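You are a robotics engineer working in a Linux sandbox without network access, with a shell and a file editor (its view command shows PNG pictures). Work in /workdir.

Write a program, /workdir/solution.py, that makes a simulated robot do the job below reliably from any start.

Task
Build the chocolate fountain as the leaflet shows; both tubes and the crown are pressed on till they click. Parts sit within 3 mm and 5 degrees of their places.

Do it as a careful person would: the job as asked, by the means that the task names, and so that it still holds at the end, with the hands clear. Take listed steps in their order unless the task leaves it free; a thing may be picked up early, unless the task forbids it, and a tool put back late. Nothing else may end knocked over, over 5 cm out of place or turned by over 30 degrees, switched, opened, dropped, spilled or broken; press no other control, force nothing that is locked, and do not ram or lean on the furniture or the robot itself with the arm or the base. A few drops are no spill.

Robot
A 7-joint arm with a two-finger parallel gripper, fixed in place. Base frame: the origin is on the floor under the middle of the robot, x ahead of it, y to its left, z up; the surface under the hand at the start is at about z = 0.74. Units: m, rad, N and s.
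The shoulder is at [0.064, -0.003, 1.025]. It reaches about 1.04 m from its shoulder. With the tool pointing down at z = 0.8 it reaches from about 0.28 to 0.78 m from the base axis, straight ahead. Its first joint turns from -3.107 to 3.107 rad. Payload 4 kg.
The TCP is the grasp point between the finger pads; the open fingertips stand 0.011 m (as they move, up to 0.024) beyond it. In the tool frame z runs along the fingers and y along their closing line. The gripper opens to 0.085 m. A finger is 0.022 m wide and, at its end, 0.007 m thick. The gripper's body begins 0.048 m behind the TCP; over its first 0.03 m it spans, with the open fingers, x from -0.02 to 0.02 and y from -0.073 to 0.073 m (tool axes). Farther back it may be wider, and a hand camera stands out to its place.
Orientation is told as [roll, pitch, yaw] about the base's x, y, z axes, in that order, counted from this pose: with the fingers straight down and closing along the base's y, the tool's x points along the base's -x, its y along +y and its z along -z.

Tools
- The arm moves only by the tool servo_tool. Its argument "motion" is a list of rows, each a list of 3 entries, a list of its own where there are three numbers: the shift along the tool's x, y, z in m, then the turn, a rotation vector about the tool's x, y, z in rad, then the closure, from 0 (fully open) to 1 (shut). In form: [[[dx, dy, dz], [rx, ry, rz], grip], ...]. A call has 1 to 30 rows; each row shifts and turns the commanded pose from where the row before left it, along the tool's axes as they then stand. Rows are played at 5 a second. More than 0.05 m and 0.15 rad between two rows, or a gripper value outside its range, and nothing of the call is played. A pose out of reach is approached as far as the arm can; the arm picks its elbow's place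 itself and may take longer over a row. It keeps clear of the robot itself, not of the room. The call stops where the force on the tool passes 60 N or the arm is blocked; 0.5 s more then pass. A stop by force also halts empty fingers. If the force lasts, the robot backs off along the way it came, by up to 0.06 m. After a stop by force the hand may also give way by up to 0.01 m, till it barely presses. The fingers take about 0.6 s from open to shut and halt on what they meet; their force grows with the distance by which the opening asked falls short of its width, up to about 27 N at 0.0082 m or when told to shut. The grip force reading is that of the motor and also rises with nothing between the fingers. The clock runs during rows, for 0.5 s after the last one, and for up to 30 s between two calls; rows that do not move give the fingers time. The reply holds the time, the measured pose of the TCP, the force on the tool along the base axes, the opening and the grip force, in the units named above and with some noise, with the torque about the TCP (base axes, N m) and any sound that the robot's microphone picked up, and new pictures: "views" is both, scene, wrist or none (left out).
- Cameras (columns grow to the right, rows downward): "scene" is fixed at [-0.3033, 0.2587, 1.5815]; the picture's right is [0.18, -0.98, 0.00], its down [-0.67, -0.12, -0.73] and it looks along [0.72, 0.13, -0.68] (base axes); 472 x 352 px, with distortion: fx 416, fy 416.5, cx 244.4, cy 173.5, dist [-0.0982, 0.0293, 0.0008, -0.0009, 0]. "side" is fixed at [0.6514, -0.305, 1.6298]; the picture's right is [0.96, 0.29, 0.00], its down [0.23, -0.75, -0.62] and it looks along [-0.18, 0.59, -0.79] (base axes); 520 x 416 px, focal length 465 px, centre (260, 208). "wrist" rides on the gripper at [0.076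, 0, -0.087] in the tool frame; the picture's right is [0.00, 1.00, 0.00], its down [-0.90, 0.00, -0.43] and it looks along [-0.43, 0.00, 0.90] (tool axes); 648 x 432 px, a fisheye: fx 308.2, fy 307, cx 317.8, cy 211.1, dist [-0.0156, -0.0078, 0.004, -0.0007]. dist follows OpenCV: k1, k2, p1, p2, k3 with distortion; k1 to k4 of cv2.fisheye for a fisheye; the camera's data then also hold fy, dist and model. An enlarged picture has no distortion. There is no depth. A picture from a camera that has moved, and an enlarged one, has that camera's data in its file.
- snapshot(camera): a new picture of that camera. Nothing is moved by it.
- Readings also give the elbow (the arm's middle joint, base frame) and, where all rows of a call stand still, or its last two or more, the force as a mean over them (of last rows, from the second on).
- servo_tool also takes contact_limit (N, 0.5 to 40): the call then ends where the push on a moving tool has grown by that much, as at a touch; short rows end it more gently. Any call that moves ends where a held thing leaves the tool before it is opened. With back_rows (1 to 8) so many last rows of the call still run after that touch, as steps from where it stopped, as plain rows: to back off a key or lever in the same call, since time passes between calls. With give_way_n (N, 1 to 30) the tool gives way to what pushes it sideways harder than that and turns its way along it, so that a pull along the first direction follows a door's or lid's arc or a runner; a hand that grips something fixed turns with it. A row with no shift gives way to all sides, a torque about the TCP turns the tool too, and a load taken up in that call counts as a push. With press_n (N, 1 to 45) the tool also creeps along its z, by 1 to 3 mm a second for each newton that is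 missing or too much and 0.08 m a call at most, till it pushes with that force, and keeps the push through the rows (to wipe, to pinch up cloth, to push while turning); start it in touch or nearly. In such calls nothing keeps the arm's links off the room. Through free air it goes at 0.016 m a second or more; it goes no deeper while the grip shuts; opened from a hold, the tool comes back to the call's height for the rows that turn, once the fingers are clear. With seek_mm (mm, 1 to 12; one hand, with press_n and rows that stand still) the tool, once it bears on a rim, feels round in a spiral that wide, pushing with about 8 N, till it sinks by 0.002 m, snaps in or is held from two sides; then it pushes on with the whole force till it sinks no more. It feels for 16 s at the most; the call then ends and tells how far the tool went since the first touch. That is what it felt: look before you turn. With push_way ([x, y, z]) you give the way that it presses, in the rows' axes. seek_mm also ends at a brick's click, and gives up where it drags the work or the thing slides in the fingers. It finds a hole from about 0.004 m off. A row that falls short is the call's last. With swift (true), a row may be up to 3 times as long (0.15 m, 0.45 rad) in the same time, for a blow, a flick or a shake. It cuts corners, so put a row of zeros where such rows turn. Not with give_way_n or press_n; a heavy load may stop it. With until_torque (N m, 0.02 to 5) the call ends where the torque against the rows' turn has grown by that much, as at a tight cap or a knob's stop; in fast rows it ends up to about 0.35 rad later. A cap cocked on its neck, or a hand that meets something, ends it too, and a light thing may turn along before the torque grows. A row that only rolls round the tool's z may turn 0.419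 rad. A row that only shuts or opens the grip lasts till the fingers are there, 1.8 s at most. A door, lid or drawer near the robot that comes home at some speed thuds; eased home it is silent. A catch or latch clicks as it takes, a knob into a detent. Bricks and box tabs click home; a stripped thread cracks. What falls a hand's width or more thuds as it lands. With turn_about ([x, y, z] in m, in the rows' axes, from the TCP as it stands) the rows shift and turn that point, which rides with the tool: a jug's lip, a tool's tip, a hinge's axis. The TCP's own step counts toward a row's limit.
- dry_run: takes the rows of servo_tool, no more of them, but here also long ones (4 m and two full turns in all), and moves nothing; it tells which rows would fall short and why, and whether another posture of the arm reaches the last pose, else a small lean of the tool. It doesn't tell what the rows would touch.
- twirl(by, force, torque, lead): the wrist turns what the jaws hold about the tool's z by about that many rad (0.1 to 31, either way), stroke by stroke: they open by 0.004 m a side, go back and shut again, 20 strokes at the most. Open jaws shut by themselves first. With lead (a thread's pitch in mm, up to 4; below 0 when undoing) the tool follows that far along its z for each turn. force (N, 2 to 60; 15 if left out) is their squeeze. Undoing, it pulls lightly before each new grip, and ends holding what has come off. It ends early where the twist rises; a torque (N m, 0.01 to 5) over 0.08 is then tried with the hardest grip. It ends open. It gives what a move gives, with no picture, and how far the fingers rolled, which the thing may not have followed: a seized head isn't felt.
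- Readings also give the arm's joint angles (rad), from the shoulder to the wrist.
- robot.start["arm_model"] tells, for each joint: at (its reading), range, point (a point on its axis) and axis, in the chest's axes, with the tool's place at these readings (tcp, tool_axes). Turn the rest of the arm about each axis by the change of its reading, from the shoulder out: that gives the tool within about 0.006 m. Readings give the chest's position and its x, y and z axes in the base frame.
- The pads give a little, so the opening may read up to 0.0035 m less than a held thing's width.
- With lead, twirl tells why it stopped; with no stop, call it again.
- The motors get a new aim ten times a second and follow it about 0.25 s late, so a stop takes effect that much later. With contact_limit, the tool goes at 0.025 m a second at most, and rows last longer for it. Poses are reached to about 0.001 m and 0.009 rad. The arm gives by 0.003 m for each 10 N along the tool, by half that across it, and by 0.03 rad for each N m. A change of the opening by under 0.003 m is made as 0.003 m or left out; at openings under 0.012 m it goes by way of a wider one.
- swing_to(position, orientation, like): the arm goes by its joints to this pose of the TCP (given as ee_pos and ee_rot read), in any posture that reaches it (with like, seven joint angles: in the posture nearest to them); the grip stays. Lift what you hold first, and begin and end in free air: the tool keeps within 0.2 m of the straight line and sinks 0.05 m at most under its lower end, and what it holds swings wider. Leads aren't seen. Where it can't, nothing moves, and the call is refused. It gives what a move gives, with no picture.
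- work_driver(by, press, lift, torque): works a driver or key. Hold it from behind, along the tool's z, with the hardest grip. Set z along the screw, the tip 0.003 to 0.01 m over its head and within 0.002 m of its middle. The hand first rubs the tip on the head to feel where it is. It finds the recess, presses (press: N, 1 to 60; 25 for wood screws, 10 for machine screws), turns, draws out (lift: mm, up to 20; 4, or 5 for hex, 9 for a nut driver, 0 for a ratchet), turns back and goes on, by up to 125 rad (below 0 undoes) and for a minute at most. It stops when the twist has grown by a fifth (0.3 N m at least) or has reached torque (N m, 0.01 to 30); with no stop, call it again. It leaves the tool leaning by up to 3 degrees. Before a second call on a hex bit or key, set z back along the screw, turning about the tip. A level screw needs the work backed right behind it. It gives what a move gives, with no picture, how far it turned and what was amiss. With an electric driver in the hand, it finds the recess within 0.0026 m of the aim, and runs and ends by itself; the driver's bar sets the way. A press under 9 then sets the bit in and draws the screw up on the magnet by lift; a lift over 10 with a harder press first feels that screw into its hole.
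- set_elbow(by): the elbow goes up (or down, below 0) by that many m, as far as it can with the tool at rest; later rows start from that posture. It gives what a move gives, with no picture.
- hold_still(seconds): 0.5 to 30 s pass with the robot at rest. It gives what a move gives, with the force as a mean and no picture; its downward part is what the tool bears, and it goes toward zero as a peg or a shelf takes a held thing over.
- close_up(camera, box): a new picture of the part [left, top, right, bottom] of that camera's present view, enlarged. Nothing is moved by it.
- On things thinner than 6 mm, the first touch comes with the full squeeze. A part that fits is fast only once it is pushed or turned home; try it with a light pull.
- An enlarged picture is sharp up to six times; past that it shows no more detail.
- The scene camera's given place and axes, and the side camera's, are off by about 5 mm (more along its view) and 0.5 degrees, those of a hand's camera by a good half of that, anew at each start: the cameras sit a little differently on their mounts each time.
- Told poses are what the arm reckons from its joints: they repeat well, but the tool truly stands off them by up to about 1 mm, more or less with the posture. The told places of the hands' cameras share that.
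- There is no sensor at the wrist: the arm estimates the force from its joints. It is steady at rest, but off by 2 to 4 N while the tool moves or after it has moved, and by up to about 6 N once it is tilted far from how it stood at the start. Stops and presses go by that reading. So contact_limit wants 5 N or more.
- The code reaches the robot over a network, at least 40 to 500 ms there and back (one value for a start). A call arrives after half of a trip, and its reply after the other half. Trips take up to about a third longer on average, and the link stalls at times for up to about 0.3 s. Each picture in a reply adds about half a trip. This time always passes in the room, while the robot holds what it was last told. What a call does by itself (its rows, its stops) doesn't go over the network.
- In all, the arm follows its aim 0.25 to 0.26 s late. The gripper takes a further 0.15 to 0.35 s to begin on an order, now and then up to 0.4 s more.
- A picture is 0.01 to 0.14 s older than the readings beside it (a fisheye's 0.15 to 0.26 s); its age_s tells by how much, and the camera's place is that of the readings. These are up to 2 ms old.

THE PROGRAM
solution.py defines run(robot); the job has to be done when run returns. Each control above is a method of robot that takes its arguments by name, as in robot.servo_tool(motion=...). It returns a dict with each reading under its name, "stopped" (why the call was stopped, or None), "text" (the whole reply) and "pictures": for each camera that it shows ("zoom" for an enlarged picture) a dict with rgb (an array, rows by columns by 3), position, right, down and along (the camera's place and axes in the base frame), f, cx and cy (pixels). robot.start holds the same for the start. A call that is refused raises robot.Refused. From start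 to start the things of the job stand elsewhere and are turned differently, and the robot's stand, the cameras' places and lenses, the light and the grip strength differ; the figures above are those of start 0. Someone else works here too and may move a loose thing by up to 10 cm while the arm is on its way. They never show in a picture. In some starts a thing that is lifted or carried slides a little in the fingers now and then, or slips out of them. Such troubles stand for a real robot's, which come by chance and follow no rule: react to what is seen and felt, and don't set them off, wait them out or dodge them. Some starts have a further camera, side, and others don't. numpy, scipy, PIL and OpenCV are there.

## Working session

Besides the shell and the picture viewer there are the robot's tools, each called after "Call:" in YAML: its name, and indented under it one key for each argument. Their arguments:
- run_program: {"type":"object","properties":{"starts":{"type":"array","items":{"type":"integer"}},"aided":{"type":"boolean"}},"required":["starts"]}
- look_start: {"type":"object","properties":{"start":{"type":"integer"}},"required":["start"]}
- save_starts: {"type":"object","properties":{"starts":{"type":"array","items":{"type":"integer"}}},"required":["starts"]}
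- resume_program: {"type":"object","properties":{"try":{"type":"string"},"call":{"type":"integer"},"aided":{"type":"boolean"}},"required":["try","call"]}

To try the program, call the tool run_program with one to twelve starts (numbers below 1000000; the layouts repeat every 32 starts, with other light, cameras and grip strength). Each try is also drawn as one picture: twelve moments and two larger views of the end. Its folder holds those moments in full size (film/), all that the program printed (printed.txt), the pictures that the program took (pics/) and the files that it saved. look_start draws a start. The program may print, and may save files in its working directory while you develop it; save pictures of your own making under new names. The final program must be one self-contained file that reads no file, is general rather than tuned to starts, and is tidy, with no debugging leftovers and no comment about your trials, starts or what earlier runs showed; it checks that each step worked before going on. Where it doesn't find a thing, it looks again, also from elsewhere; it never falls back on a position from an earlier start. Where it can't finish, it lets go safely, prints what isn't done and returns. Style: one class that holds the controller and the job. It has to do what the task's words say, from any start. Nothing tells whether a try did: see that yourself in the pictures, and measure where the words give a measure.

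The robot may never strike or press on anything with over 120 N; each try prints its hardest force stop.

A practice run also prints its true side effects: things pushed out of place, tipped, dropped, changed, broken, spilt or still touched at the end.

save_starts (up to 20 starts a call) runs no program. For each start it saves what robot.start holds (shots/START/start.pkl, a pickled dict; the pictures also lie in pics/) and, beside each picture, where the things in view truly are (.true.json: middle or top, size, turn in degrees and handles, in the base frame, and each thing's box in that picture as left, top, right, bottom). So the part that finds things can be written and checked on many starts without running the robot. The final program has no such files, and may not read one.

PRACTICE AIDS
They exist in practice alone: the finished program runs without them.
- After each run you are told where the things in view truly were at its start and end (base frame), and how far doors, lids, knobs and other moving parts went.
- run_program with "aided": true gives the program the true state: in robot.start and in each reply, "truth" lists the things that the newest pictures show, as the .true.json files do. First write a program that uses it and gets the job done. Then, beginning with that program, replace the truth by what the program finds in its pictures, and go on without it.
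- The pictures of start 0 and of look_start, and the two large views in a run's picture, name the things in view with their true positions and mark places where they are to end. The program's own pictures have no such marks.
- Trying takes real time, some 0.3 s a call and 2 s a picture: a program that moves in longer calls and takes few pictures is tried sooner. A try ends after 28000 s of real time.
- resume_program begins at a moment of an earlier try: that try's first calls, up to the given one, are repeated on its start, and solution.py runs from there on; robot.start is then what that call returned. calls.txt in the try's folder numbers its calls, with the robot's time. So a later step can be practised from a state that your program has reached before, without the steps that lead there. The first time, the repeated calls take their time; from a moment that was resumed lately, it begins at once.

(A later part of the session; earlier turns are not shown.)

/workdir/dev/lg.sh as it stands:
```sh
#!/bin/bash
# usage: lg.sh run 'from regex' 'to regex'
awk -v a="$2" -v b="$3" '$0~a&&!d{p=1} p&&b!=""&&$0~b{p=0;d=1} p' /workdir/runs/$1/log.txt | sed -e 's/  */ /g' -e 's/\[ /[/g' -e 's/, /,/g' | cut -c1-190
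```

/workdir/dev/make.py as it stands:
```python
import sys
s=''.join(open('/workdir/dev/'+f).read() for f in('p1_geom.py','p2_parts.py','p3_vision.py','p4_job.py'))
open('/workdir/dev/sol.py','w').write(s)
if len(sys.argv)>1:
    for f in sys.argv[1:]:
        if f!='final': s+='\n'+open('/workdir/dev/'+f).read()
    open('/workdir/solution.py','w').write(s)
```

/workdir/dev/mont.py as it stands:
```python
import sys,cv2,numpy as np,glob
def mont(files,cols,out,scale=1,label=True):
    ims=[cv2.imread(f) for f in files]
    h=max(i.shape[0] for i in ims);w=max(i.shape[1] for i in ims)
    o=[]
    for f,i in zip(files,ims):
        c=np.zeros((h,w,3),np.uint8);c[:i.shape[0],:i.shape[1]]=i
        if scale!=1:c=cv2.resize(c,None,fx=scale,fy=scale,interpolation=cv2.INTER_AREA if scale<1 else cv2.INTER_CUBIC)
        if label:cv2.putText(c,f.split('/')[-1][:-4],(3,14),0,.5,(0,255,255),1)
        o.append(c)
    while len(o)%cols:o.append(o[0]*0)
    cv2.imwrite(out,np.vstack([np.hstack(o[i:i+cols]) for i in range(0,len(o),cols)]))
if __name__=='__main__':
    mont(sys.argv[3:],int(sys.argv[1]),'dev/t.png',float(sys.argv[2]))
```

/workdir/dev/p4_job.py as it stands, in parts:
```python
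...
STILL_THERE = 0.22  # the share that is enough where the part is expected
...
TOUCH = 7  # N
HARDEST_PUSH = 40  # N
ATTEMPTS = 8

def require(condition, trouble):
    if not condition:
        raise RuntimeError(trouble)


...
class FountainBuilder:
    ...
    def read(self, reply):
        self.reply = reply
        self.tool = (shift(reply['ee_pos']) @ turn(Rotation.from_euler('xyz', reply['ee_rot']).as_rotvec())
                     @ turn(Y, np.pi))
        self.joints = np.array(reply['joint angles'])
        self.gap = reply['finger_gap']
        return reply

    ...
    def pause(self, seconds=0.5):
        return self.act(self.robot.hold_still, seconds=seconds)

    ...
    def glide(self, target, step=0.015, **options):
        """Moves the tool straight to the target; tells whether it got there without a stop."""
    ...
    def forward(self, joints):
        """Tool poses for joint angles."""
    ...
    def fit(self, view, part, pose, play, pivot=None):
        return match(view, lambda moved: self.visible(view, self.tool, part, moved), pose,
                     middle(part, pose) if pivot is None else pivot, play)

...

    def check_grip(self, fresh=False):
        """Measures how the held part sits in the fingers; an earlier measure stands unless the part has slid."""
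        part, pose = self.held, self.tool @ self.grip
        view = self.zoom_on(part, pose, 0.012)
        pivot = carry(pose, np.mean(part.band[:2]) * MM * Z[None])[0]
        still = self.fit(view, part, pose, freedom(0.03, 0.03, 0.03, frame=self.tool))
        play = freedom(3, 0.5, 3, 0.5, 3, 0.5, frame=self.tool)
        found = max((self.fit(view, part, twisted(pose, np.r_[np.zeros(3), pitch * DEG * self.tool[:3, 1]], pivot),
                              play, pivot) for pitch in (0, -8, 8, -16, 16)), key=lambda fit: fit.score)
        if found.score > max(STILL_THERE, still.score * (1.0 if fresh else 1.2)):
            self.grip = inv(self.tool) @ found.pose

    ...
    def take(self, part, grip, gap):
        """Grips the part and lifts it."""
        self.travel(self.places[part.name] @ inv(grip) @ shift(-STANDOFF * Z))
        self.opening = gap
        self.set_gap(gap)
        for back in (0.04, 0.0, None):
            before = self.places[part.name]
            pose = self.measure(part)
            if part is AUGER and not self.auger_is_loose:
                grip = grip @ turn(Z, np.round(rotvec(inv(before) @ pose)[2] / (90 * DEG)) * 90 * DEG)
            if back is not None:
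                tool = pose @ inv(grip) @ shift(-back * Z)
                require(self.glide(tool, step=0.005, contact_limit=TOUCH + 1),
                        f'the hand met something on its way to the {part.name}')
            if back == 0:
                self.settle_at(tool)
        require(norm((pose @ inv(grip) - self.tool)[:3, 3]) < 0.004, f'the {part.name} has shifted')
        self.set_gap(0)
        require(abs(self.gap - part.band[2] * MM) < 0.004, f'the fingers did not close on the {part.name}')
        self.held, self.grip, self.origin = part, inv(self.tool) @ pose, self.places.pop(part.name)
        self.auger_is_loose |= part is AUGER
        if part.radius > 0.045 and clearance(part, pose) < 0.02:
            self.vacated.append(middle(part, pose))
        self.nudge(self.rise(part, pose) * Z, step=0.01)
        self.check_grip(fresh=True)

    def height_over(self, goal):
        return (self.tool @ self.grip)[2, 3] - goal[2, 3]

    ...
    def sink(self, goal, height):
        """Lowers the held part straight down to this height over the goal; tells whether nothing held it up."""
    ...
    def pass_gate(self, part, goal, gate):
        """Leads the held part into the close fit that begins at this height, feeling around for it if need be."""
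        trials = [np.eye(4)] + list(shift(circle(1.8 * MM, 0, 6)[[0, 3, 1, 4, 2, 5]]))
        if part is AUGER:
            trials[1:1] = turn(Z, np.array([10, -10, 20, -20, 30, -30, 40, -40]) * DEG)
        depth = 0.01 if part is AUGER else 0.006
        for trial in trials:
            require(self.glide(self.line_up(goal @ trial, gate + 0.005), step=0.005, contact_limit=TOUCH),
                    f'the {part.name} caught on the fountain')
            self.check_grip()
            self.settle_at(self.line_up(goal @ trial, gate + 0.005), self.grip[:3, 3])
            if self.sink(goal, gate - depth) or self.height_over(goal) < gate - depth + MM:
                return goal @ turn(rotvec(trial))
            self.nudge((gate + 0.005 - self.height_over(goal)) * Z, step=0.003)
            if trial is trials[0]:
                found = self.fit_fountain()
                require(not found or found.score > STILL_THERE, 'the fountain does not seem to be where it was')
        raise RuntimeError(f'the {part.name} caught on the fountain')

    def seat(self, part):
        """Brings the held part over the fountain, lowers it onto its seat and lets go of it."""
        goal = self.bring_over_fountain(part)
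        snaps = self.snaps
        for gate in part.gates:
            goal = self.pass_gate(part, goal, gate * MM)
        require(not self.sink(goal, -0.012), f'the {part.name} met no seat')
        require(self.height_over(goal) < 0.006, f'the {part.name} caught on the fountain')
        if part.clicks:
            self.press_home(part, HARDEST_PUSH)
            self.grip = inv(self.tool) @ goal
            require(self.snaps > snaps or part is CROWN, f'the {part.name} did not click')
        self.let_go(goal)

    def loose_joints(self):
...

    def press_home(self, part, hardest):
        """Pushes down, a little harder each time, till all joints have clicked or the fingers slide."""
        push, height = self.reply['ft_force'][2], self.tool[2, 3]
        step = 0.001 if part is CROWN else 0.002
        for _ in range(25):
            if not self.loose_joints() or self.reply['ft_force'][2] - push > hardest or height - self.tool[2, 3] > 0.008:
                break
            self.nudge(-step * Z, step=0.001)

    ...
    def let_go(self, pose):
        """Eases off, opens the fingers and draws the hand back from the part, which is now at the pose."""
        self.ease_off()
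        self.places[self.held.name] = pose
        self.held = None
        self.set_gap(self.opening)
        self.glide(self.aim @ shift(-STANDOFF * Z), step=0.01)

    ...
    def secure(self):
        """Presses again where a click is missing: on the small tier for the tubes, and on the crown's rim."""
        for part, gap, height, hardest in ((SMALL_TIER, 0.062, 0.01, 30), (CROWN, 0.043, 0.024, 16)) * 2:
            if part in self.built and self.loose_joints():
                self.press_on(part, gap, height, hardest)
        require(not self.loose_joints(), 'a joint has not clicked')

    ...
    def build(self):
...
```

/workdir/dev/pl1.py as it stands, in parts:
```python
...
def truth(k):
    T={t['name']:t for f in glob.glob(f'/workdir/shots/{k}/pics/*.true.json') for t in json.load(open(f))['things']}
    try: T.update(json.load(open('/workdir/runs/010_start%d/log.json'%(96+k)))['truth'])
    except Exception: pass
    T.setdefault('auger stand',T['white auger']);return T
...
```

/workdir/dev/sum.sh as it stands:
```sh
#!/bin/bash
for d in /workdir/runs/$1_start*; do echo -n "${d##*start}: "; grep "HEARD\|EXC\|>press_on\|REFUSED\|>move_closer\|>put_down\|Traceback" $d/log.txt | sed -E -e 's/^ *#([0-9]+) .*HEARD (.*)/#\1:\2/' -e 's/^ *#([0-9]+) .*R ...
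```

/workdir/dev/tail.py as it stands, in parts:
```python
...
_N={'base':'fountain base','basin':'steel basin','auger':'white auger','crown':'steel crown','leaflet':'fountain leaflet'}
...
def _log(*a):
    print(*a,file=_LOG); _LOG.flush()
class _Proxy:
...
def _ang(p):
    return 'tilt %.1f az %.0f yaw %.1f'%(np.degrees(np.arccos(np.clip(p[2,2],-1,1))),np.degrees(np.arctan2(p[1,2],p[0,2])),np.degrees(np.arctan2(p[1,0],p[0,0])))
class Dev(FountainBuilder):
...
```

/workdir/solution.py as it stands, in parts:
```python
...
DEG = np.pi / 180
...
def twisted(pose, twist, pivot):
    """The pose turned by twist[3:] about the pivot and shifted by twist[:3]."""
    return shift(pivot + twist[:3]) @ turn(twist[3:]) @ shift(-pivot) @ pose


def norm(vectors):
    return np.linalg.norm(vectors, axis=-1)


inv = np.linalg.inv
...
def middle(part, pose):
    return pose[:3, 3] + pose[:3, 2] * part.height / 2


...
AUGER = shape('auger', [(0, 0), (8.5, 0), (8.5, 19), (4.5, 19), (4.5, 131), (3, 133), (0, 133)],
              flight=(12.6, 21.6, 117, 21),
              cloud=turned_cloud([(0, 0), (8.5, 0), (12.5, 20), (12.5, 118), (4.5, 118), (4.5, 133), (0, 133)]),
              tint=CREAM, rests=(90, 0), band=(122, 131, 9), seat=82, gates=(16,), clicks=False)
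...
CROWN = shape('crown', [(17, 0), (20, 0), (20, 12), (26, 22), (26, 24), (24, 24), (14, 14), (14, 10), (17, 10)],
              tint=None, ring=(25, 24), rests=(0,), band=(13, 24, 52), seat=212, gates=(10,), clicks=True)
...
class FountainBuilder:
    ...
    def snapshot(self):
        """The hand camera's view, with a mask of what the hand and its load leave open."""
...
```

```bash
cd /workdir && cp dev/exp.py solution.py && cat >> solution.py <<'EOF'
def run(robot):
    def look(tag):
        r=robot.snapshot(camera='scene')
        print(tag,[(t['name'][-5:],t['yaw'],t['centre']) for t in r.get('truth') or [] if t['name'] in('fountain base','white auger')])
    look('start')
    tot=0
    for d in (6,6,6,12,-7,-7,-7,-12):
        r=robot.servo_tool(motion=[[[0,0,0],[0,0,-np.radians(d)/3],1]]*3); tot+=d
        look('%d m%s %s'%(tot,r['moment'][2],r['stopped'] or ''))
EOF
```

```text
(no output)
```

Call:
resume_program:
  try: "024_start23"
  call: 139
  aided: true

```text
start 23: the program ran to its end; ended at 186 s after 17 calls; force stops 0; side effects: fountain auger is still touched; picture: runs/025_start23/film.png
truly, at the start (base frame, m): fountain base middle [0.316, 0.413, 0.789], turned -40.0 degrees; steel basin middle [0.186, 0.544, 0.754], turned -46.0 degrees; white auger middle [-0.006, 0.503, 0.814], turned -76.0 degrees; large tier middle [0.441, 0.308, 0.757], turned -42.0 degrees; medium tier middle [0.647, 0.131, 0.756], turned 38.0 degrees; small tier middle [0.525, 0.022, 0.754], turned -124.0 degrees; long tube middle [0.573, 0.222, 0.76], turned 21.0 degrees; stepped tube middle [0.65, 0.393, 0.76], turned 27.0 degrees; steel crown middle [0.183, 0.319, 0.752], turned -24.0 degrees
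truly, at the end (base frame, m): fountain base middle [0.316, 0.413, 0.789], turned -40.0 degrees; steel basin middle [0.317, 0.413, 0.816], turned -68.0 degrees; white auger middle [0.316, 0.413, 0.889], turned -140.0 degrees; large tier middle [0.441, 0.308, 0.757], turned -42.0 degrees; medium tier middle [0.647, 0.131, 0.756], turned 38.0 degrees; small tier middle [0.525, 0.022, 0.754], turned -124.0 degrees; long tube middle [0.573, 0.222, 0.76], turned 21.0 degrees; stepped tube middle [0.65, 0.393, 0.76], turned 27.0 degrees; steel crown middle [0.183, 0.319, 0.752], turned -24.0 degrees; fountain leaflet middle [0.321, 0.775, 0.873], turned -63.0 degrees; auger stand middle [-0.006, 0.503, 0.752], turned -76.0 degrees
start [(' base', -40.0, [0.316, 0.413, 0.789]), ('auger', -136.0, [0.317, 0.413, 0.889])]
6 m0.09  [(' base', -40.0, [0.316, 0.413, 0.789]), ('auger', -130.0, [0.317, 0.413, 0.889])]
12 m0.03  [(' base', -40.0, [0.316, 0.413, 0.789]), ('auger', -124.0, [0.317, 0.414, 0.889])]
18 m-0.11  [(' base', -40.0, [0.316, 0.413, 0.789]), ('auger', -121.0, [0.317, 0.413, 0.889])]
30 m-0.21  [(' base', -40.0, [0.316, 0.413, 0.789]), ('auger', -119.0, [0.317, 0.413, 0.889])]
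23 m0.11  [(' base', -40.0, [0.316, 0.413, 0.789]), ('auger', -126.0, [0.317, 0.413, 0.889])]
16 m0.15  [(' base', -40.0, [0.316, 0.413, 0.789]), ('auger', -133.0, [0.316, 0.413, 0.889])]
9 m-0.07  [(' base', -40.0, [0.316, 0.413, 0.789]), ('auger', -138.0, [0.316, 0.413, 0.889])]
-3 m0.08  [(' base', -40.0, [0.316, 0.413, 0.789]), ('auger', -140.0, [0.316, 0.413, 0.889])]
```

```bash
cd /workdir && head -24 runs/024_start25/log.txt | cut -c1-330; for r in 024_start18 024_start23 024_start24 023_start2; do grep -B1 -A2 REFUSED runs/$r/log.txt | cut -c1-420; done
```

```text
>withdraw 
  #1 0.9 servo  1x d[-0.   0.  -8.2] r0.0 -> p[4.6, 376.3, 1100.2] f[-0.9, -0.6, -0.9] gap 85.2 gf 0  
>calibrate 
>>find base
>>>survey 
  #2 3.4 servo  4x d[0. 0. 0.] r0.0 -> p[4.6, 376.2, 1099.8] f[-0.9, -0.5, -0.9] gap 0.0 gf 29  
  #3 4.5 swing [ 1.72  0.62  0.    0.85  0.    1.49 -0.  ] dq1.43 -> p[4.6, 376.2, 1099.7] f[0.6, 0.6, -1.4] gap 0.0 gf 29 STOP  block 
     TEXT moment: [-0.07, 0.1, 0.06] | stops so far: 1 | stopped: the arm was blocked (arm near the robot's body); the commanded pose is now the measured one
    EXC in survey RuntimeError('the arm was stopped on its way')
>draw_back 
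>calibrate 
>>find base
>>>survey 
  #4 6.2 servo  4x d[0. 0. 0.] r0.0 -> p[4.6, 376.2, 1099.8] f[0.6, 0.7, -1.4] gap 0.0 gf 29  
  #5 swing_to REFUSED it found no way there; nothing moved {'position': [-0.1, 0.591, 1.092], 'orientation': [0.0, 0.175, -1.307], 'like': [1.835, 0.624, 0.0, 0.85, 0.0, 1.493, -0.001]} [1.703, 0.161, -0.01, 1.51, 0.002, 1.471, 1.428]
  #6 8.3 servo  4x d[19.7 46.2 -3.3] r15.1 -> p[-10.3, 423.5, 1103.5] f[0.3, 0.5, -3.6] gap 0.0 gf 29  
  #7 10.4 servo  4x d[34.4 35.9  0.9] r15.1 -> p[-30.4, 469.9, 1104.6] f[0.3, 0.1, -1.9] gap 0.0 gf 29  
  #8 12.1 servo  4x d[42.5 22.4  5.5] r15.1 -> p[-52.0, 513.2, 1103.1] f[-0.3, 0.4, -2.1] gap 0.0 gf 29  
  #9 13.7 servo  4x d[45.3  7.3  9.7] r15.1 -> p[-74.9, 553.7, 1099.3] f[0.7, 0.1, -2.2] gap 0.0 gf 29  
  #10 15.4 servo  4x d[42.6 -7.4 13.6] r15.1 -> p[-100.5, 590.7, 1091.7] f[0.2, -1.3, -0.5] gap 0.0 gf 29  
>>>>search 
    fit[search] wide crown score 0.53 n 222 at [217.  547.5 752.1] moved [ 4.4 -1.8  0.1] tilt 0.0 az 0 yaw 0.0 ERR [-5.   2.5  0.1] tilt 0 yaw -15.0 (#14)
    fit[search] zoom auger stand score 0.78 n 64 at [177.5 649.5 747.8] moved [10.5 -5.4 -4.2] tilt 0.0 az 0 yaw 42.2 ERR [-1.5  0.5 -4.2] tilt 0 yaw -48.0 (#14)
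    fit[search] zoom crown score 0.54 n 222 at [219.9 546.5 749.9] moved [ 7.3 -2.8 -2.1] tilt 0.0 az 0 yaw 0.0 ERR [-2.1  1.5 -2.1] tilt 0 yaw -15.0 (#14)
  #19 26.9 swing [ 1.35  0.12 -0.    1.69  0.    0.94 -0.  ] dq0.08 -> p[164.3, 461.6, 1080.0] f[2.7, -0.9, 1.8] gap 0.0 gf 23  
  #20 swing_to REFUSED it found no way there; nothing moved {'position': [-0.101, 0.445, 1.031], 'orientation': [0.0, 0.384, -1.227], 'like': [1.918, 0.162, 0.0, 1.807, 0.002, 0.789, -0.004]} [1.272, 0.127, -0.086, 1.688, 0.021, 0.944, -0.014]
  #21 28.6 servo  4x d[ -6.6 -88.6  16.1] r10.9 -> p[76.2, 474.0, 1063.0] f[2.3, -1.3, 2.7] gap 0.0 gf 23  
  #22 30.1 servo  4x d[ -8.  -90.3  13.9] r10.8 -> p[-14.0, 468.6, 1046.7] f[2.4, -0.8, 2.2] gap 0.0 gf 23  
  #258 354.4 swing [ 1.34  0.47 -0.    1.76  0.68  1.5  -1.38] dq0.02 -> p[318.7, 260.5, 1003.6] f[-3.2, 2.1, 0.3] gap 40.0 gf 33  
  #259 swing_to REFUSED it found no way there; nothing moved {'position': [0.306, 0.415, 1.06], 'orientation': [-2.477, 1.384, 0.472], 'like': [1.685, 0.89, 0.0, 1.746, 1.364, 1.851, -2.758]} [1.356, 0.473, 0.017, 1.754, 0.677, 1.494, -1.37]
  #260 355.8 servo  4x d[19.8 -3.6 -5.4] r15.2 -> p[332.4, 273.4, 1013.8] f[-3.5, 0.8, 0.5] gap 40.0 gf 33  
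  #261 357.1 servo  4x d[ 20.6 -12.3 -13.6] r16.0 -> p[339.4, 297.0, 1027.1] f[-3.2, 2.1, -2.4] gap 40.0 gf 33  
>>take crown
  #336 swing_to REFUSED it found no way there; nothing moved {'position': [0.021, 0.539, 0.865], 'orientation': [0.0, -0.0, -1.571], 'like': [1.642, 0.713, 0.0, 1.424, 0.0, 1.004, -0.072]} [1.644, 0.115, 0.005, 1.798, -0.005, 0.843, 0.009]
  #337 489.2 servo  4x d[21.6  0.9 93.9] r11.1 -> p[23.1, 510.1, 968.8] f[0.5, 1.3, 0.0] gap 56.8 gf 0  
  #338 490.6 servo  4x d[ 16.7  -1.1 106. ] r11.3 -> p[21.5, 539.2, 865.2] f[-0.9, 0.9, -1.1] gap 56.8 gf 0  
  #18 25.7 swing [ 1.    0.08  0.02  1.57 -0.01  1.11  0.01] dq0.05 -> p[317.1, 386.3, 1131.9] f[1.4, 0.3, 2.0] gap 0.0 gf 23  
  #19 swing_to REFUSED it found no way there; nothing moved {'position': [0.069, 0.464, 1.132], 'orientation': [0.0, 0.384, -1.588], 'like': [1.55, 0.082, 0.0, 1.571, -0.001, 1.105, 0.004]} [0.956, 0.084, -0.024, 1.566, 0.002, 1.108, 0.01]
  #20 27.4 servo  5x d[  -2.  -130.1   -1.1] r16.2 -> p[199.3, 443.0, 1132.1] f[1.7, 1.5, 2.1] gap 0.0 gf 23  
  #21 29.4 servo  5x d[  -3.4 -132.    -1.2] r16.2 -> p[69.0, 463.1, 1131.5] f[1.9, -0.5, 0.9] gap 0.0 gf 23  
```

```bash
cd /workdir && cp dev/p4_job.py dev/p4_v3.py && python - <<'EOF'
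p='/workdir/dev/p4_job.py'
s=open(p).read()
def rep(a,b):
    global s
    assert s.count(a)==1,(s.count(a),a)
    s=s.replace(a,b)
rep('''    def check_grip(self, fresh=False):
        """Measures how the held part sits in the fingers; an earlier measure stands unless the part has slid."""
''','''    def check_grip(self, gain=1.2, pitches=(0, -8, 8, -16, 16)):
        """Measures how the held part sits in the fingers; the earlier measure stands unless one fits better by the gain."""
''')
rep('''                              play, pivot) for pitch in (0, -8, 8, -16, 16)), key=lambda fit: fit.score)
        if found.score > max(STILL_THERE, still.score * (1.0 if fresh else 1.2)):''','''                              play, pivot) for pitch in pitches), key=lambda fit: fit.score)
        if found.score > max(STILL_THERE, still.score * gain):''')
rep("self.check_grip(fresh=True)","self.check_grip(gain=1.0)")
rep('''                    f'the {part.name} caught on the fountain')
            self.check_grip()
            self.settle_at''','''                    f'the {part.name} caught on the fountain')
            self.check_grip(pitches=(0,))
            self.settle_at''')
rep('''        require(not self.sink(goal, -0.012), f'the {part.name} met no seat')
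        require(self.height_over(goal) < 0.006, f'the {part.name} caught on the fountain')
        if part.clicks:
            self.press_home(part, HARDEST_PUSH)
            self.grip = inv(self.tool) @ goal
            require(self.snaps > snaps or part is CROWN, f'the {part.name} did not click')
        self.let_go(goal)
''','''        if part is CROWN:
            self.press_home(part, CROWN_PUSH, 0.009)
        if part is not CROWN or self.snaps == snaps:
            require(not self.sink(goal, -0.012), f'the {part.name} met no seat')
        require(self.height_over(goal) < 0.006, f'the {part.name} caught on the fountain')
        if part is AUGER:
            self.centre_auger(goal)
        elif part.clicks and part is not CROWN:
            self.press_home(part, TUBE_PUSH)
            self.grip = inv(self.tool) @ goal
            require(self.snaps > snaps, f'the {part.name} did not click')
        self.let_go(goal)

    def centre_auger(self, goal):
        """Turns the auger gently till its socket bears on the pin, and back to the middle of its play."""
        for angle in (2 * SOCKET_PLAY, -SOCKET_PLAY):
            self.glide(twisted(self.aim, np.r_[np.zeros(3), angle * Z], goal[:3, 3]), step=0.005)
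''')
rep("def press_home(self, part, hardest):","def press_home(self, part, hardest, deepest=0.008):")
rep("step = 0.001 if part is CROWN else 0.002","step = 0.0007 if part is CROWN else 0.002")
rep("or height - self.tool[2, 3] > 0.008:","or height - self.tool[2, 3] > deepest:")
rep("HARDEST_PUSH = 40  # N\n","TUBE_PUSH, CROWN_PUSH = 40, 16  # N, at the most\nSOCKET_PLAY = 10 * DEG  # how far the auger turns either way on its pin\n")
rep("(CROWN, 0.043, 0.024, 16)","(CROWN, 0.043, 0.024, CROWN_PUSH)")
open(p,'w').write(s)
EOF
cat > dev/drop.py <<'EOF'

# ---- DEV drops
class Dropper(Dev):
    WHICH=None; STOP=None
    def __init__(s,robot):
        Dev.__init__(s,robot); s.rng=np.random.default_rng(int(abs(robot.start['ee_pos'][0]*1e4+robot.start['pictures']['wrist']['f']*1e3))); s.done=set(); s.armed=False
    def fall(s,way=0*Z):
        _log('    FORCED DROP',s.held.name,np.round(middle(s.held,s.tool@s.grip)*1e3),_ang(s.tool@s.grip),np.round(way*1e3))
        c=float(np.clip(1-(s.gap+0.012)/0.085,0,1)); d=(way@s.tool[:3,:3]).tolist(); s.armed=False
        s.robot.servo_tool(motion=[[d,[0,0,0],1.0]]*1+[[d,[0,0,0],c]]*3+[[[0,0,0],[0,0,0],c]]*3)
        s.robot.servo_tool(motion=[[[0,0,0],[0,0,0],1.0]]*4)
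        s.robot.snapshot(camera='scene'); t=s.robot.truth.get(_N.get(s.held.name,s.held.name))
        _log('    LANDED',t and (t['name'],t['centre'],t['tilt'],t['n']-s.robot.n))
        s.pause()
    def take(s,part,grip,gap):
        Dev.take(s,part,grip,gap)
        if part.name not in s.done and (s.WHICH is None or part in s.WHICH):
            s.done.add(part.name)
            if s.rng.random()<0.35: s.fall()
            else: s.armed=True
    def swing(s,target,joints):
        if s.armed and s.held:
            way=target[:3,3]-s.tool[:3,3]; share=min(s.rng.uniform(0.0,0.10)/max(norm(way),1e-3),0.6)
            q=s.joints+(joints-s.joints)*share
            Dev.swing(s,s.forward(q),q)
            way=s.forward(q+(joints-q)*0.2)[:3,3]-s.forward(q)[:3,3]; way[2]=max(way[2],0)
            s.fall(way/max(norm(way),1e-4)*s.rng.uniform(0.005,0.025))
        Dev.swing(s,target,joints)
    def add(s,part):
        if part is s.STOP: raise SystemError('stop')
        Dev.add(s,part)
def run(robot):
    b=Dropper(_Proxy(robot)); t0=_time.process_time()
    try: b.build()
    except SystemError: print('reached stop')
    except Exception:
        _log(_tb.format_exc()); print(_tb.format_exc()[-300:])
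    _log('END t %.0f calls %d cpu %.0f'%(b.reply['t'],b.robot.n,_time.process_time()-t0))
EOF
python dev/make.py tail.py drop.py && echo "Dropper.WHICH=[AUGER]; Dropper.STOP=LONG_TUBE" >> solution.py && python -c "import ast;ast.parse(open('solution.py').read())"
sed -i 's/grep "HEARD\\|EXC/grep "LANDED\\|HEARD\\|EXC/' dev/sum.sh; cat dev/sum.sh
```

```text
#!/bin/bash
for d in /workdir/runs/$1_start*; do echo -n "${d##*start}: "; grep "LANDED\|HEARD\|EXC\|>press_on\|REFUSED\|>move_closer\|>put_down\|Traceback" $d/log.txt | sed -E -e 's/^ *#([0-9]+) .*HEARD (.*)/#\1:\2/' -e 's/^ *#([0-9]+) .*REFUSED.*/#\1:REF/' -e "s/.*EXC in (\w+) \w+\('(.*)'\)/[\1: \2]/" -e 's/^>+//' | tr '\n' ' '; echo; done
```

Call:
run_program:
  starts: [0,6,7,8,9,10,12,14]
  aided: true

```text
start 0: the program ran to its end; ended at 430 s after 266 calls; force stops 0; side effects: none; picture: runs/026_start0/film.png
truly, at the start (base frame, m): fountain base middle [0.452, 0.368, 0.789], turned -146.0 degrees; steel basin middle [0.285, 0.488, 0.754], turned -47.0 degrees; white auger middle [0.133, 0.604, 0.814], turned -13.0 degrees; large tier middle [0.605, 0.227, 0.757], turned -29.0 degrees; medium tier middle [0.828, 0.216, 0.756], turned -12.0 degrees; small tier middle [0.385, 0.2, 0.754], turned -90.0 degrees; long tube middle [0.438, 0.103, 0.789], turned -34.0 degrees; stepped tube middle [0.691, 0.06, 0.76], turned -63.0 degrees; steel crown middle [0.234, 0.328, 0.752], turned 97.0 degrees; auger stand middle [0.133, 0.604, 0.752], turned -13.0 degrees
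truly, at the end (base frame, m): fountain base middle [0.452, 0.368, 0.789], turned -146.0 degrees; steel basin middle [0.452, 0.368, 0.816], turned -78.0 degrees; white auger middle [0.451, 0.368, 0.888], turned -56.0 degrees; large tier middle [0.605, 0.227, 0.757], turned -29.0 degrees; medium tier middle [0.828, 0.216, 0.756], turned -12.0 degrees; small tier middle [0.385, 0.2, 0.754], turned -90.0 degrees; long tube middle [0.438, 0.103, 0.789], turned -34.0 degrees; stepped tube middle [0.691, 0.06, 0.76], turned -63.0 degrees; steel crown middle [0.234, 0.328, 0.752], turned 97.0 degrees; fountain leaflet middle [0.506, 0.703, 0.873], turned -36.0 degrees
Mishap: the auger slipped out of the fingers.
Mishap: the auger is nowhere to be seen.
Mishap: the auger is nowhere to be seen.
reached stop

start 6: the program ran to its end; ended at 232 s after 168 calls; force stops 0; side effects: none; picture: runs/026_start6/film.png
truly, at the start (base frame, m): fountain base middle [0.417, 0.404, 0.789], turned -53.0 degrees; steel basin middle [0.25, 0.519, 0.754], turned -43.0 degrees; white auger middle [0.167, 0.647, 0.814], turned -25.0 degrees; large tier middle [0.616, 0.336, 0.757], turned 156.0 degrees; medium tier middle [0.714, 0.204, 0.756], turned -115.0 degrees; small tier middle [0.561, 0.118, 0.754], turned -151.0 degrees; long tube middle [0.44, 0.11, 0.76], turned -41.0 degrees; stepped tube middle [0.436, 0.236, 0.76], turned 39.0 degrees; steel crown middle [0.088, 0.58, 0.752], turned -82.0 degrees
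truly, at the end (base frame, m): fountain base middle [0.417, 0.404, 0.789], turned -53.0 degrees; steel basin middle [0.416, 0.403, 0.816], turned -63.0 degrees; white auger middle [0.417, 0.403, 0.888], turned -52.0 degrees; large tier middle [0.616, 0.336, 0.757], turned 156.0 degrees; medium tier middle [0.714, 0.204, 0.756], turned -115.0 degrees; small tier middle [0.561, 0.118, 0.754], turned -151.0 degrees; long tube middle [0.44, 0.11, 0.76], turned -41.0 degrees; stepped tube middle [0.436, 0.236, 0.76], turned 39.0 degrees; steel crown middle [0.088, 0.58, 0.752], turned -82.0 degrees
Mishap: the auger slipped out of the fingers.
reached stop

start 7: the program ran to its end; ended at 407 s after 284 calls; force stops 0; side effects: none; picture: runs/026_start7/film.png
truly, at the start (base frame, m): fountain base middle [0.311, 0.323, 0.789], turned -43.0 degrees; steel basin middle [0.26, 0.577, 0.754], turned -116.0 degrees; white auger middle [0.06, 0.627, 0.814], turned -70.0 degrees; large tier middle [0.563, 0.306, 0.757], turned 63.0 degrees; medium tier middle [0.688, 0.199, 0.756], turned -36.0 degrees; small tier middle [0.356, 0.165, 0.754], turned 110.0 degrees; long tube middle [0.437, 0.078, 0.76], turned -9.0 degrees; stepped tube middle [0.54, 0.038, 0.76], turned 61.0 degrees; steel crown middle [0.456, 0.388, 0.752], turned 32.0 degrees
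truly, at the end (base frame, m): fountain base middle [0.311, 0.323, 0.789], turned -43.0 degrees; steel basin middle [0.311, 0.324, 0.816], turned -137.0 degrees; white auger middle [0.311, 0.323, 0.888], turned -134.0 degrees; large tier middle [0.563, 0.306, 0.757], turned 63.0 degrees; medium tier middle [0.688, 0.199, 0.756], turned -36.0 degrees; small tier middle [0.356, 0.165, 0.754], turned 110.0 degrees; long tube middle [0.437, 0.078, 0.76], turned -9.0 degrees; stepped tube middle [0.54, 0.038, 0.76], turned 61.0 degrees; steel crown middle [0.456, 0.388, 0.752], turned 32.0 degrees
Mishap: the auger slipped out of the fingers.
Mishap: the auger is nowhere to be seen.
Mishap: the auger is nowhere to be seen.
Mishap: the auger is nowhere to be seen.
reached stop

start 8: the program ran to its end; ended at 274 s after 175 calls; force stops 0; side effects: none; picture: runs/026_start8/film.png
truly, at the start (base frame, m): fountain base middle [0.38, 0.355, 0.789], turned -37.0 degrees; steel basin middle [0.275, 0.523, 0.754], turned -43.0 degrees; white auger middle [0.036, 0.528, 0.814], turned -76.0 degrees; large tier middle [0.512, 0.24, 0.757], turned -135.0 degrees; medium tier middle [0.694, 0.27, 0.756], turned 158.0 degrees; small tier middle [0.423, 0.08, 0.754], turned 124.0 degrees; long tube middle [0.343, 0.165, 0.76], turned -37.0 degrees; stepped tube middle [0.61, 0.133, 0.76], turned 125.0 degrees; steel crown middle [0.208, 0.34, 0.752], turned 143.0 degrees
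truly, at the end (base frame, m): fountain base middle [0.38, 0.355, 0.789], turned -37.0 degrees; steel basin middle [0.38, 0.355, 0.816], turned -63.0 degrees; white auger middle [0.38, 0.354, 0.888], turned 52.0 degrees; large tier middle [0.512, 0.24, 0.757], turned -135.0 degrees; medium tier middle [0.694, 0.27, 0.756], turned 158.0 degrees; small tier middle [0.423, 0.08, 0.754], turned 124.0 degrees; long tube middle [0.343, 0.165, 0.76], turned -37.0 degrees; stepped tube middle [0.61, 0.133, 0.76], turned 125.0 degrees; steel crown middle [0.208, 0.34, 0.752], turned 143.0 degrees
Mishap: the auger slipped out of the fingers.
reached stop

start 9: the program ran to its end; ended at 482 s after 258 calls; force stops 0; side effects: none; picture: runs/026_start9/film.png
truly, at the start (base frame, m): fountain base middle [0.497, 0.405, 0.789], turned -42.0 degrees; steel basin middle [0.354, 0.527, 0.754], turned -47.0 degrees; white auger middle [0.216, 0.648, 0.814], turned -10.0 degrees; large tier middle [0.624, 0.277, 0.757], turned -41.0 degrees; medium tier middle [0.8, 0.228, 0.756], turned -122.0 degrees; small tier middle [0.467, 0.242, 0.754], turned 142.0 degrees; long tube middle [0.682, 0.119, 0.76], turned -72.0 degrees; stepped tube middle [0.463, 0.121, 0.76], turned -26.0 degrees; steel crown middle [0.268, 0.417, 0.752], turned -125.0 degrees; auger stand middle [0.216, 0.648, 0.752], turned -10.0 degrees
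truly, at the end (base frame, m): fountain base middle [0.497, 0.405, 0.789], turned -42.0 degrees; steel basin middle [0.497, 0.406, 0.816], turned -67.0 degrees; white auger middle [0.496, 0.405, 0.888], turned -45.0 degrees; large tier middle [0.624, 0.277, 0.757], turned -41.0 degrees; medium tier middle [0.8, 0.228, 0.756], turned -122.0 degrees; small tier middle [0.467, 0.242, 0.754], turned 142.0 degrees; long tube middle [0.682, 0.119, 0.76], turned -72.0 degrees; stepped tube middle [0.463, 0.121, 0.76], turned -26.0 degrees; steel crown middle [0.268, 0.417, 0.752], turned -125.0 degrees; fountain leaflet middle [0.515, 0.69, 0.873], turned -42.0 degrees
Mishap: the auger slipped out of the fingers.
Mishap: the auger is nowhere to be seen.
Mishap: the auger is nowhere to be seen.
reached stop

start 10: the program ran to its end; ended at 789 s after 459 calls; force stops 0; side effects: none; picture: runs/026_start10/film.png
truly, at the start (base frame, m): fountain base middle [0.383, 0.504, 0.789], turned -44.0 degrees; steel basin middle [0.22, 0.598, 0.754], turned -43.0 degrees; white auger middle [0.159, 0.764, 0.814], turned -40.0 degrees; large tier middle [0.558, 0.393, 0.757], turned -139.0 degrees; medium tier middle [0.459, 0.24, 0.756], turned -53.0 degrees; small tier middle [0.258, 0.392, 0.754], turned -34.0 degrees; long tube middle [0.318, 0.292, 0.76], turned 31.0 degrees; stepped tube middle [0.592, 0.146, 0.76], turned -173.0 degrees; steel crown middle [0.049, 0.688, 0.752], turned 124.0 degrees
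truly, at the end (base frame, m): fountain base middle [0.383, 0.504, 0.789], turned -44.0 degrees; steel basin middle [0.384, 0.505, 0.816], turned -61.0 degrees; white auger middle [0.197, 0.758, 0.776], turned 45.0 degrees; large tier middle [0.558, 0.393, 0.757], turned -139.0 degrees; medium tier middle [0.459, 0.24, 0.756], turned -53.0 degrees; small tier middle [0.258, 0.392, 0.754], turned -34.0 degrees; long tube middle [0.318, 0.292, 0.76], turned 31.0 degrees; stepped tube middle [0.592, 0.146, 0.76], turned -173.0 degrees; steel crown middle [0.049, 0.688, 0.752], turned 124.0 degrees
Mishap: the basin is no longer where it was.
Mishap: the auger slipped out of the fingers.
Mishap: the auger is nowhere to be seen.
Mishap: the auger is nowhere to be seen.
Mishap: the auger is nowhere to be seen.
Mishap: the auger is nowhere to be seen.
Mishap: the auger is nowhere to be seen.
Mishap: the auger is nowhere to be seen.
Mishap: the auger is nowhere to be seen.
Not done: the auger is not in place, the long tube is not in place, the large tier is not in place, the stepped tube is not in place, the medium tier is not in place, the small tier is not in place, the crown is not in place.

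start 12: the program ran to its end; ended at 649 s after 370 calls; force stops 0; side effects: none; picture: runs/026_start12/film.png
truly, at the start (base frame, m): fountain base middle [0.433, 0.398, 0.789], turned -48.0 degrees; steel basin middle [0.275, 0.523, 0.754], turned 29.0 degrees; white auger middle [0.196, 0.698, 0.814], turned -27.0 degrees; large tier middle [0.569, 0.295, 0.757], turned -52.0 degrees; medium tier middle [0.762, 0.269, 0.756], turned 43.0 degrees; small tier middle [0.524, 0.106, 0.754], turned 44.0 degrees; long tube middle [0.741, 0.059, 0.76], turned -64.0 degrees; stepped tube middle [0.621, 0.165, 0.76], turned -7.0 degrees; steel crown middle [0.458, 0.219, 0.752], turned -42.0 degrees
truly, at the end (base frame, m): fountain base middle [0.433, 0.398, 0.789], turned -48.0 degrees; steel basin middle [0.433, 0.398, 0.816], turned 6.0 degrees; white auger middle [0.274, 0.629, 0.759], turned -86.0 degrees; large tier middle [0.569, 0.295, 0.757], turned -52.0 degrees; medium tier middle [0.762, 0.269, 0.756], turned 43.0 degrees; small tier middle [0.524, 0.106, 0.754], turned 44.0 degrees; long tube middle [0.741, 0.059, 0.76], turned -64.0 degrees; stepped tube middle [0.621, 0.165, 0.76], turned -7.0 degrees; steel crown middle [0.458, 0.219, 0.752], turned -42.0 degrees
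Mishap: the auger slipped out of the fingers.
Mishap: the auger is nowhere to be seen.
Mishap: the auger is nowhere to be seen.
Mishap: the auger is no longer where it was.
Mishap: the auger is nowhere to be seen.
Mishap: the auger is nowhere to be seen.
Mishap: the auger is nowhere to be seen.
Mishap: the auger is nowhere to be seen.
Not done: the auger is not in place, the long tube is not in place, the large tier is not in place, the stepped tube is not in place, the medium tier is not in place, the small tier is not in place, the crown is not in place.

start 14: the program ran to its end; ended at 244 s after 148 calls; force stops 0; side effects: none; picture: runs/026_start14/film.png
truly, at the start (base frame, m): fountain base middle [0.4, 0.316, 0.789], turned -34.0 degrees; steel basin middle [0.255, 0.453, 0.754], turned -47.0 degrees; white auger middle [0.095, 0.537, 0.814], turned -71.0 degrees; large tier middle [0.575, 0.235, 0.757], turned -120.0 degrees; medium tier middle [0.791, 0.141, 0.756], turned 75.0 degrees; small tier middle [0.471, 0.061, 0.754], turned -40.0 degrees; long tube middle [0.715, -0.018, 0.76], turned 28.0 degrees; stepped tube middle [0.629, 0.06, 0.76], turned 165.0 degrees; steel crown middle [0.279, 0.223, 0.752], turned 127.0 degrees; fountain leaflet middle [0.432, 0.634, 0.873], turned -31.0 degrees; auger stand middle [0.095, 0.537, 0.752], turned -71.0 degrees
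truly, at the end (base frame, m): fountain base middle [0.4, 0.316, 0.789], turned -34.0 degrees; steel basin middle [0.4, 0.317, 0.816], turned -74.0 degrees; white auger middle [0.399, 0.316, 0.888], turned -124.0 degrees; large tier middle [0.575, 0.235, 0.757], turned -120.0 degrees; medium tier middle [0.791, 0.141, 0.756], turned 75.0 degrees; small tier middle [0.471, 0.061, 0.754], turned -40.0 degrees; long tube middle [0.715, -0.018, 0.76], turned 28.0 degrees; stepped tube middle [0.629, 0.06, 0.76], turned 165.0 degrees; steel crown middle [0.279, 0.223, 0.752], turned 127.0 degrees; fountain leaflet middle [0.432, 0.634, 0.873], turned -31.0 degrees
Mishap: the auger slipped out of the fingers.
reached stop
```

```bash
cd /workdir && for s in 0 6 7 8 9 10 12 14; do echo "== $s"; grep -h "FORCED\|LANDED" runs/026_start$s/log.txt; dev/lg.sh 026_start$s 'LANDED' '>take auger' | grep "fit\[search\] zoom" | sed -E 's/moved \[[^]]*\]//; s/fit\[search\] zoom//' | head -5| cut -c1-140; done; ls runs/026_start10/film
```

```text
== 0
    FORCED DROP auger [131. 603. 875.] tilt 0.4 az -180 yaw -13.1 [0. 0. 0.]
    LANDED ('white auger', [0.133, 0.605, 0.814], 0, 0)
  auger stand score 0.39 n 64 at [106.3 612.8 751.3]  tilt 0.0 az 0 yaw 77.1 ERR [-26.7 8.8 -0.7] tilt 0 yaw -13.0 (#115)
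  auger score 0.19 n 210 at [87.5 679.3 751.8]  tilt 96.6 az 126 yaw 41.3 ERR [-45.5 74.3 -62.2] tilt 0 yaw -14.0 (#130)
  auger score 0.15 n 259 at [563.1 960.9 752.1]  tilt 92.2 az -35 yaw -117.7 ERR [430.1 355.9 -61.9] tilt 0 yaw -14.0 (#150)
  auger score 0.17 n 251 at [623.3 886.3 752. ]  tilt 87.8 az -36 yaw 57.4 ERR [490.3 281.3 -62. ] tilt 0 yaw -14.0 (#150)
  auger score 0.21 n 266 at [705.4 786.7 752.4]  tilt 91.5 az 142 yaw -128.0 ERR [572.4 181.7 -61.6] tilt 0 yaw -14.0 (#150)
== 6
    FORCED DROP auger [168. 646. 876.] tilt 0.5 az -7 yaw -25.5 [0. 0. 0.]
    LANDED ('white auger', [0.168, 0.647, 0.814], 0, 0)
  auger score 0.19 n 190 at [548.9 755.1 751.9]  tilt 87.4 az -131 yaw -35.8 ERR [380.9 108.1 -62.1] tilt 0 yaw -23.0 (#122)
  auger score 0.13 n 234 at [112.8 691.4 752.2]  tilt 90.0 az 139 yaw 48.7 ERR [-55.2 44.4 -61.8] tilt 0 yaw -23.0 (#122)
  auger stand score 0.82 n 64 at [167.6 647.1 751.4]  tilt 0.0 az 0 yaw 64.4 ERR [0.6 0.1 -0.6] tilt 0 yaw -25.0 (#129)
== 7
    FORCED DROP auger [ 62. 629. 876.] tilt 0.4 az -3 yaw -70.2 [0. 0. 0.]
    LANDED ('white auger', [0.06, 0.629, 0.814], 0, 0)
  auger stand score 0.34 n 64 at [33. 620.3 751.9]  tilt 0.0 az 0 yaw 20.1 ERR [-27. -6.7 -0.1] tilt 0 yaw -70.0 (#150)
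  auger stand score 0.54 n 53 at [48.5 625.5 751.3]  tilt 0.0 az 0 yaw 19.6 ERR [-11.5 -1.5 -0.7] tilt 0 yaw -70.0 (#244)
== 8
    FORCED DROP auger [ 60. 528. 883.] tilt 0.7 az -114 yaw -78.4 [ 7. -1.  2.]
    LANDED ('white auger', [0.2, 0.547, 0.753], 90, 0)
  auger score 0.31 n 248 at [166.2 539.4 752.9]  tilt 90.0 az 15 yaw 105.3 ERR [-33.8 -7.6 -0.1] tilt 90 yaw -75.0 (#119)
  auger score 0.21 n 256 at [150.1 533.9 751.7]  tilt 90.6 az 15 yaw 97.6 ERR [-49.9 -13.1 -1.3] tilt 90 yaw -75.0 (#123)
  auger score 0.19 n 270 at [142.4 531.7 752.5]  tilt 92.8 az 17 yaw 108.3 ERR [-57.6 -15.3 -0.5] tilt 90 yaw -75.0 (#128)
  auger score 0.44 n 254 at [196.8 547.3 751.3]  tilt 91.3 az 16 yaw -74.7 ERR [-3.2 0.3 -1.7] tilt 90 yaw -75.0 (#128)
== 9
    FORCED DROP auger [218. 646. 874.] tilt 0.9 az -5 yaw -9.4 [0. 0. 0.]
    LANDED ('white auger', [0.215, 0.648, 0.814], 0, 0)
  auger score 0.14 n 253 at [-79.1 675. 752.5]  tilt 90.2 az 46 yaw -44.4 ERR [-294.1 27. -61.5] tilt 0 yaw -9.0 (#108)
  auger score 0.15 n 263 at [15.5 765.8 752.5]  tilt 90.3 az -135 yaw 135.2 ERR [-199.5 117.8 -61.5] tilt 0 yaw -9.0 (#108)
  auger score 0.16 n 268 at [-5.8 744.3 752.2]  tilt 87.7 az 44 yaw -38.1 ERR [-220.8 96.3 -61.8] tilt 0 yaw -9.0 (#108)
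  auger score 0.13 n 251 at [23.2 513. 751.7]  tilt 92.8 az -46 yaw 37.2 ERR [-191.8 -135. -62.3] tilt 0 yaw -9.0 (#116)
  auger stand score 0.32 n 64 at [190. 650.3 751.5]  tilt 0.0 az 0 yaw -9.4 ERR [-26. 2.3 -0.5] tilt 0 yaw -10.0 (#108)
== 10
    FORCED DROP auger [177. 754. 885.] tilt 0.3 az -68 yaw -39.7 [ 17. -11.  10.]
    LANDED ('white auger', [0.197, 0.758, 0.776], 89, 0)
  auger score 0.23 n 248 at [227.2 732.2 752.3]  tilt 91.6 az 137 yaw 58.3 ERR [30.2 -25.8 -23.7] tilt 89 yaw 45.0 (#124)
  auger score 0.21 n 230 at [212.9 745.9 752.8]  tilt 89.5 az 137 yaw 46.5 ERR [15.9 -12.1 -23.2] tilt 89 yaw 45.0 (#128)
  auger score 0.21 n 247 at [234.4 742.8 752.2]  tilt 89.3 az 137 yaw -131.6 ERR [37.4 -15.2 -23.8] tilt 89 yaw 45.0 (#136)
  auger score 0.21 n 251 at [221.5 745. 752.5]  tilt 81.5 az 135 yaw -121.7 ERR [24.5 -13. -23.5] tilt 89 yaw 45.0 (#140)
  auger score 0.22 n 254 at [224.4 728.4 752.8]  tilt 84.3 az 136 yaw -129.1 ERR [27.4 -29.6 -23.2] tilt 89 yaw 45.0 (#159)
== 12
    FORCED DROP auger [268. 650. 895.] tilt 0.2 az -10 yaw -30.7 [ 16. -15.   5.]
    LANDED ('white auger', [0.274, 0.629, 0.759], 81, 0)
  auger score 0.27 n 267 at [309. 612.1 751.9]  tilt 80.1 az 155 yaw 60.8 ERR [35. -16.9 -7.1] tilt 81 yaw -86.0 (#105)
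  auger score 0.26 n 245 at [306.3 613.9 752.7]  tilt 83.9 az 154 yaw 70.6 ERR [32.3 -15.1 -6.3] tilt 81 yaw -86.0 (#109)
  auger score 0.26 n 247 at [315.3 611.3 752.5]  tilt 81.2 az 155 yaw -99.7 ERR [41.3 -17.7 -6.5] tilt 81 yaw -86.0 (#123)
  auger score 0.24 n 224 at [313.8 608.7 752.1]  tilt 97.6 az -25 yaw 59.4 ERR [39.8 -20.3 -6.9] tilt 81 yaw -86.0 (#136)
  auger score 0.25 n 254 at [319.4 607.3 752.4]  tilt 82.7 az 155 yaw -120.9 ERR [45.4 -21.7 -6.6] tilt 81 yaw -86.0 (#178)
== 14
    FORCED DROP auger [185. 510. 907.] tilt 1.4 az -100 yaw -83.2 [17. -9.  6.]
    LANDED ('white auger', [0.219, 0.491, 0.806], 0, 0)
  auger score 0.44 n 136 at [218.8 490.9 806.5]  tilt 0.0 az 0 yaw -75.8 ERR [-0.2 -0.1 0.5] tilt 0 yaw -80.0 (#117)
00_0s.png
01_40s.png
02_67s.png
03_102s.png
04_147s.png
05_194s.png
06_242s.png
07_340s.png
08_477s.png
09_625s.png
10_694s.png
11_789s.png
```

```bash
cd /workdir && ls runs/026_start10/pics | grep png | sed -n '30,42p' | tr '\n' ' '; python dev/mont.py 3 0.7 runs/026_start10/pics/12{0,4}_*.png runs/026_start10/pics/128_*.png runs/026_start12/pics/10{5,9}_*.png runs/026_start0/pics/115_*.png runs/026_start8/pics/1{19,23,28}_*.png 2>&1 | tail -1
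```

```text
083_zoom.png 090_zoom.png 093_zoom.png 097_zoom.png 098_zoom.png 101_zoom.png 105_zoom.png 112_zoom.png 117_zoom.png 118_zoom.png 122_zoom.png 123_zoom.png 126_wrist.png AttributeError: 'NoneType' object has no attribute 'shape'
```

```bash
cd /workdir && for s in 10 12 0 8; do echo "== $s"; grep -n "LANDED" -B3 runs/026_start$s/log.txt | grep -o "#[0-9]* " | tail -1; ls runs/026_start$s/pics | grep png | awk -F_ '$1>98 && $1<150' | tr '\n' ' '; echo; done; sed -n 118,130p runs/026_start10/calls.txt | tr '\n' ';'
```

```text
== 10
#117 
101_zoom.png 105_zoom.png 112_zoom.png 117_zoom.png 118_zoom.png 122_zoom.png 123_zoom.png 126_wrist.png 131_zoom.png 133_zoom.png 135_zoom.png 139_zoom.png 144_scene.png 149_wrist.png 
== 12
#98 
101_wrist.png 106_zoom.png 108_zoom.png 114_zoom.png 117_zoom.png 122_scene.png 127_wrist.png 128_zoom.png 132_wrist.png 133_zoom.png 136_wrist.png 141_wrist.png 144_wrist.png 148_wrist.png 149_zoom.png 
== 0
#109 
102_zoom.png 103_zoom.png 107_zoom.png 108_zoom.png 111_wrist.png 116_zoom.png 118_zoom.png 126_zoom.png 130_zoom.png 133_scene.png 138_wrist.png 142_wrist.png 143_zoom.png 146_wrist.png 
== 8
#112 
105_zoom.png 109_zoom.png 110_zoom.png 114_zoom.png 115_zoom.png 118_wrist.png 123_zoom.png 125_zoom.png 129_zoom.png 132_zoom.png 137_scene.png 142_wrist.png 143_zoom.png 147_wrist.png 148_zoom.png 
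118 181.9 s snapshot;119 183.3 s hold_still;120 184.8 s servo_tool;121 186.4 s swing_to;122 187.7 s hold_still;123 188.0 s snapshot;124 188.4 s close_up;125 193.6 s swing_to;126 194.8 s hold_still;127 195.1 s snapshot;128 195.6 s close_up;129 200.2 s swing_to;130 201.4 s hold_still;
```

```bash
cd /workdir && python dev/mont.py 4 0.5 runs/026_start10/pics/{149,150}_*.png runs/026_start12/pics/{127,128}_*.png runs/026_start0/pics/{142,143}_*.png runs/026_start8/pics/{142,143}_*.png 2>&1 | tail -1
```

```text
(no output)
```

View /workdir/dev/t.png

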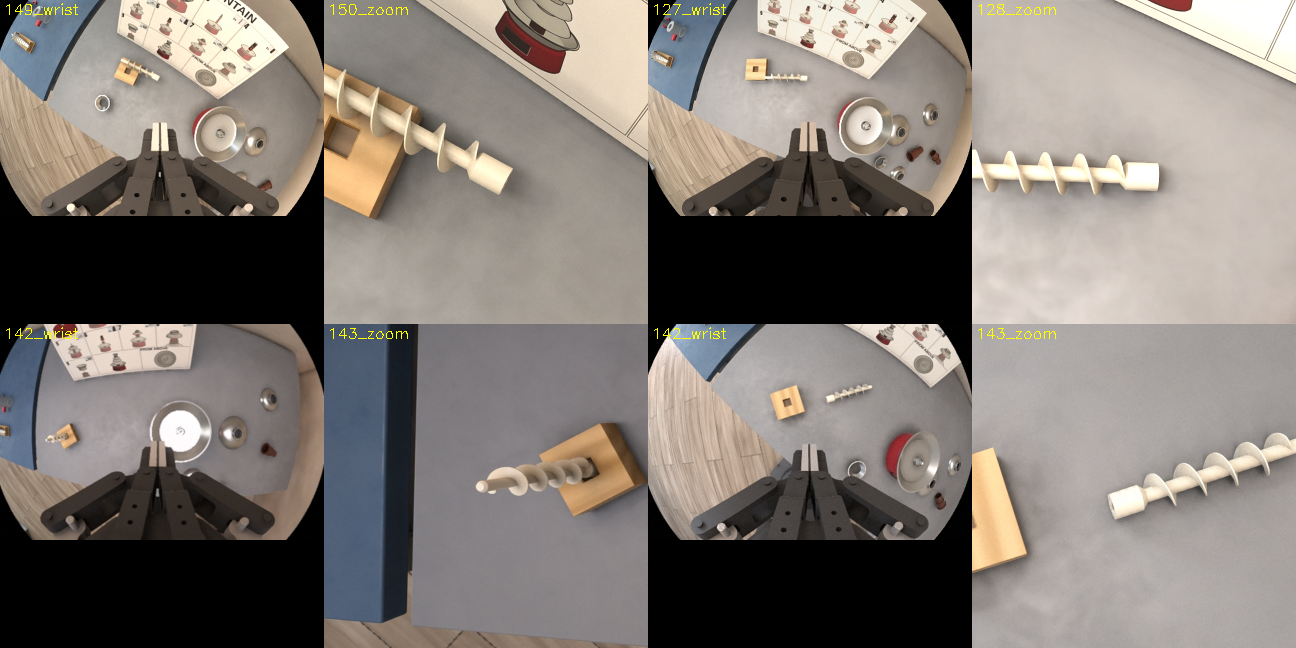

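```bash
cd /workdir && python dev/make.py tail.py drop.py && echo "Dropper.WHICH=[p for p in STEPS if p is not AUGER]; ATTEMPTS=5" >> solution.py && python -c "import ast;ast.parse(open('solution.py').read())"
```

```text
(no output)
```

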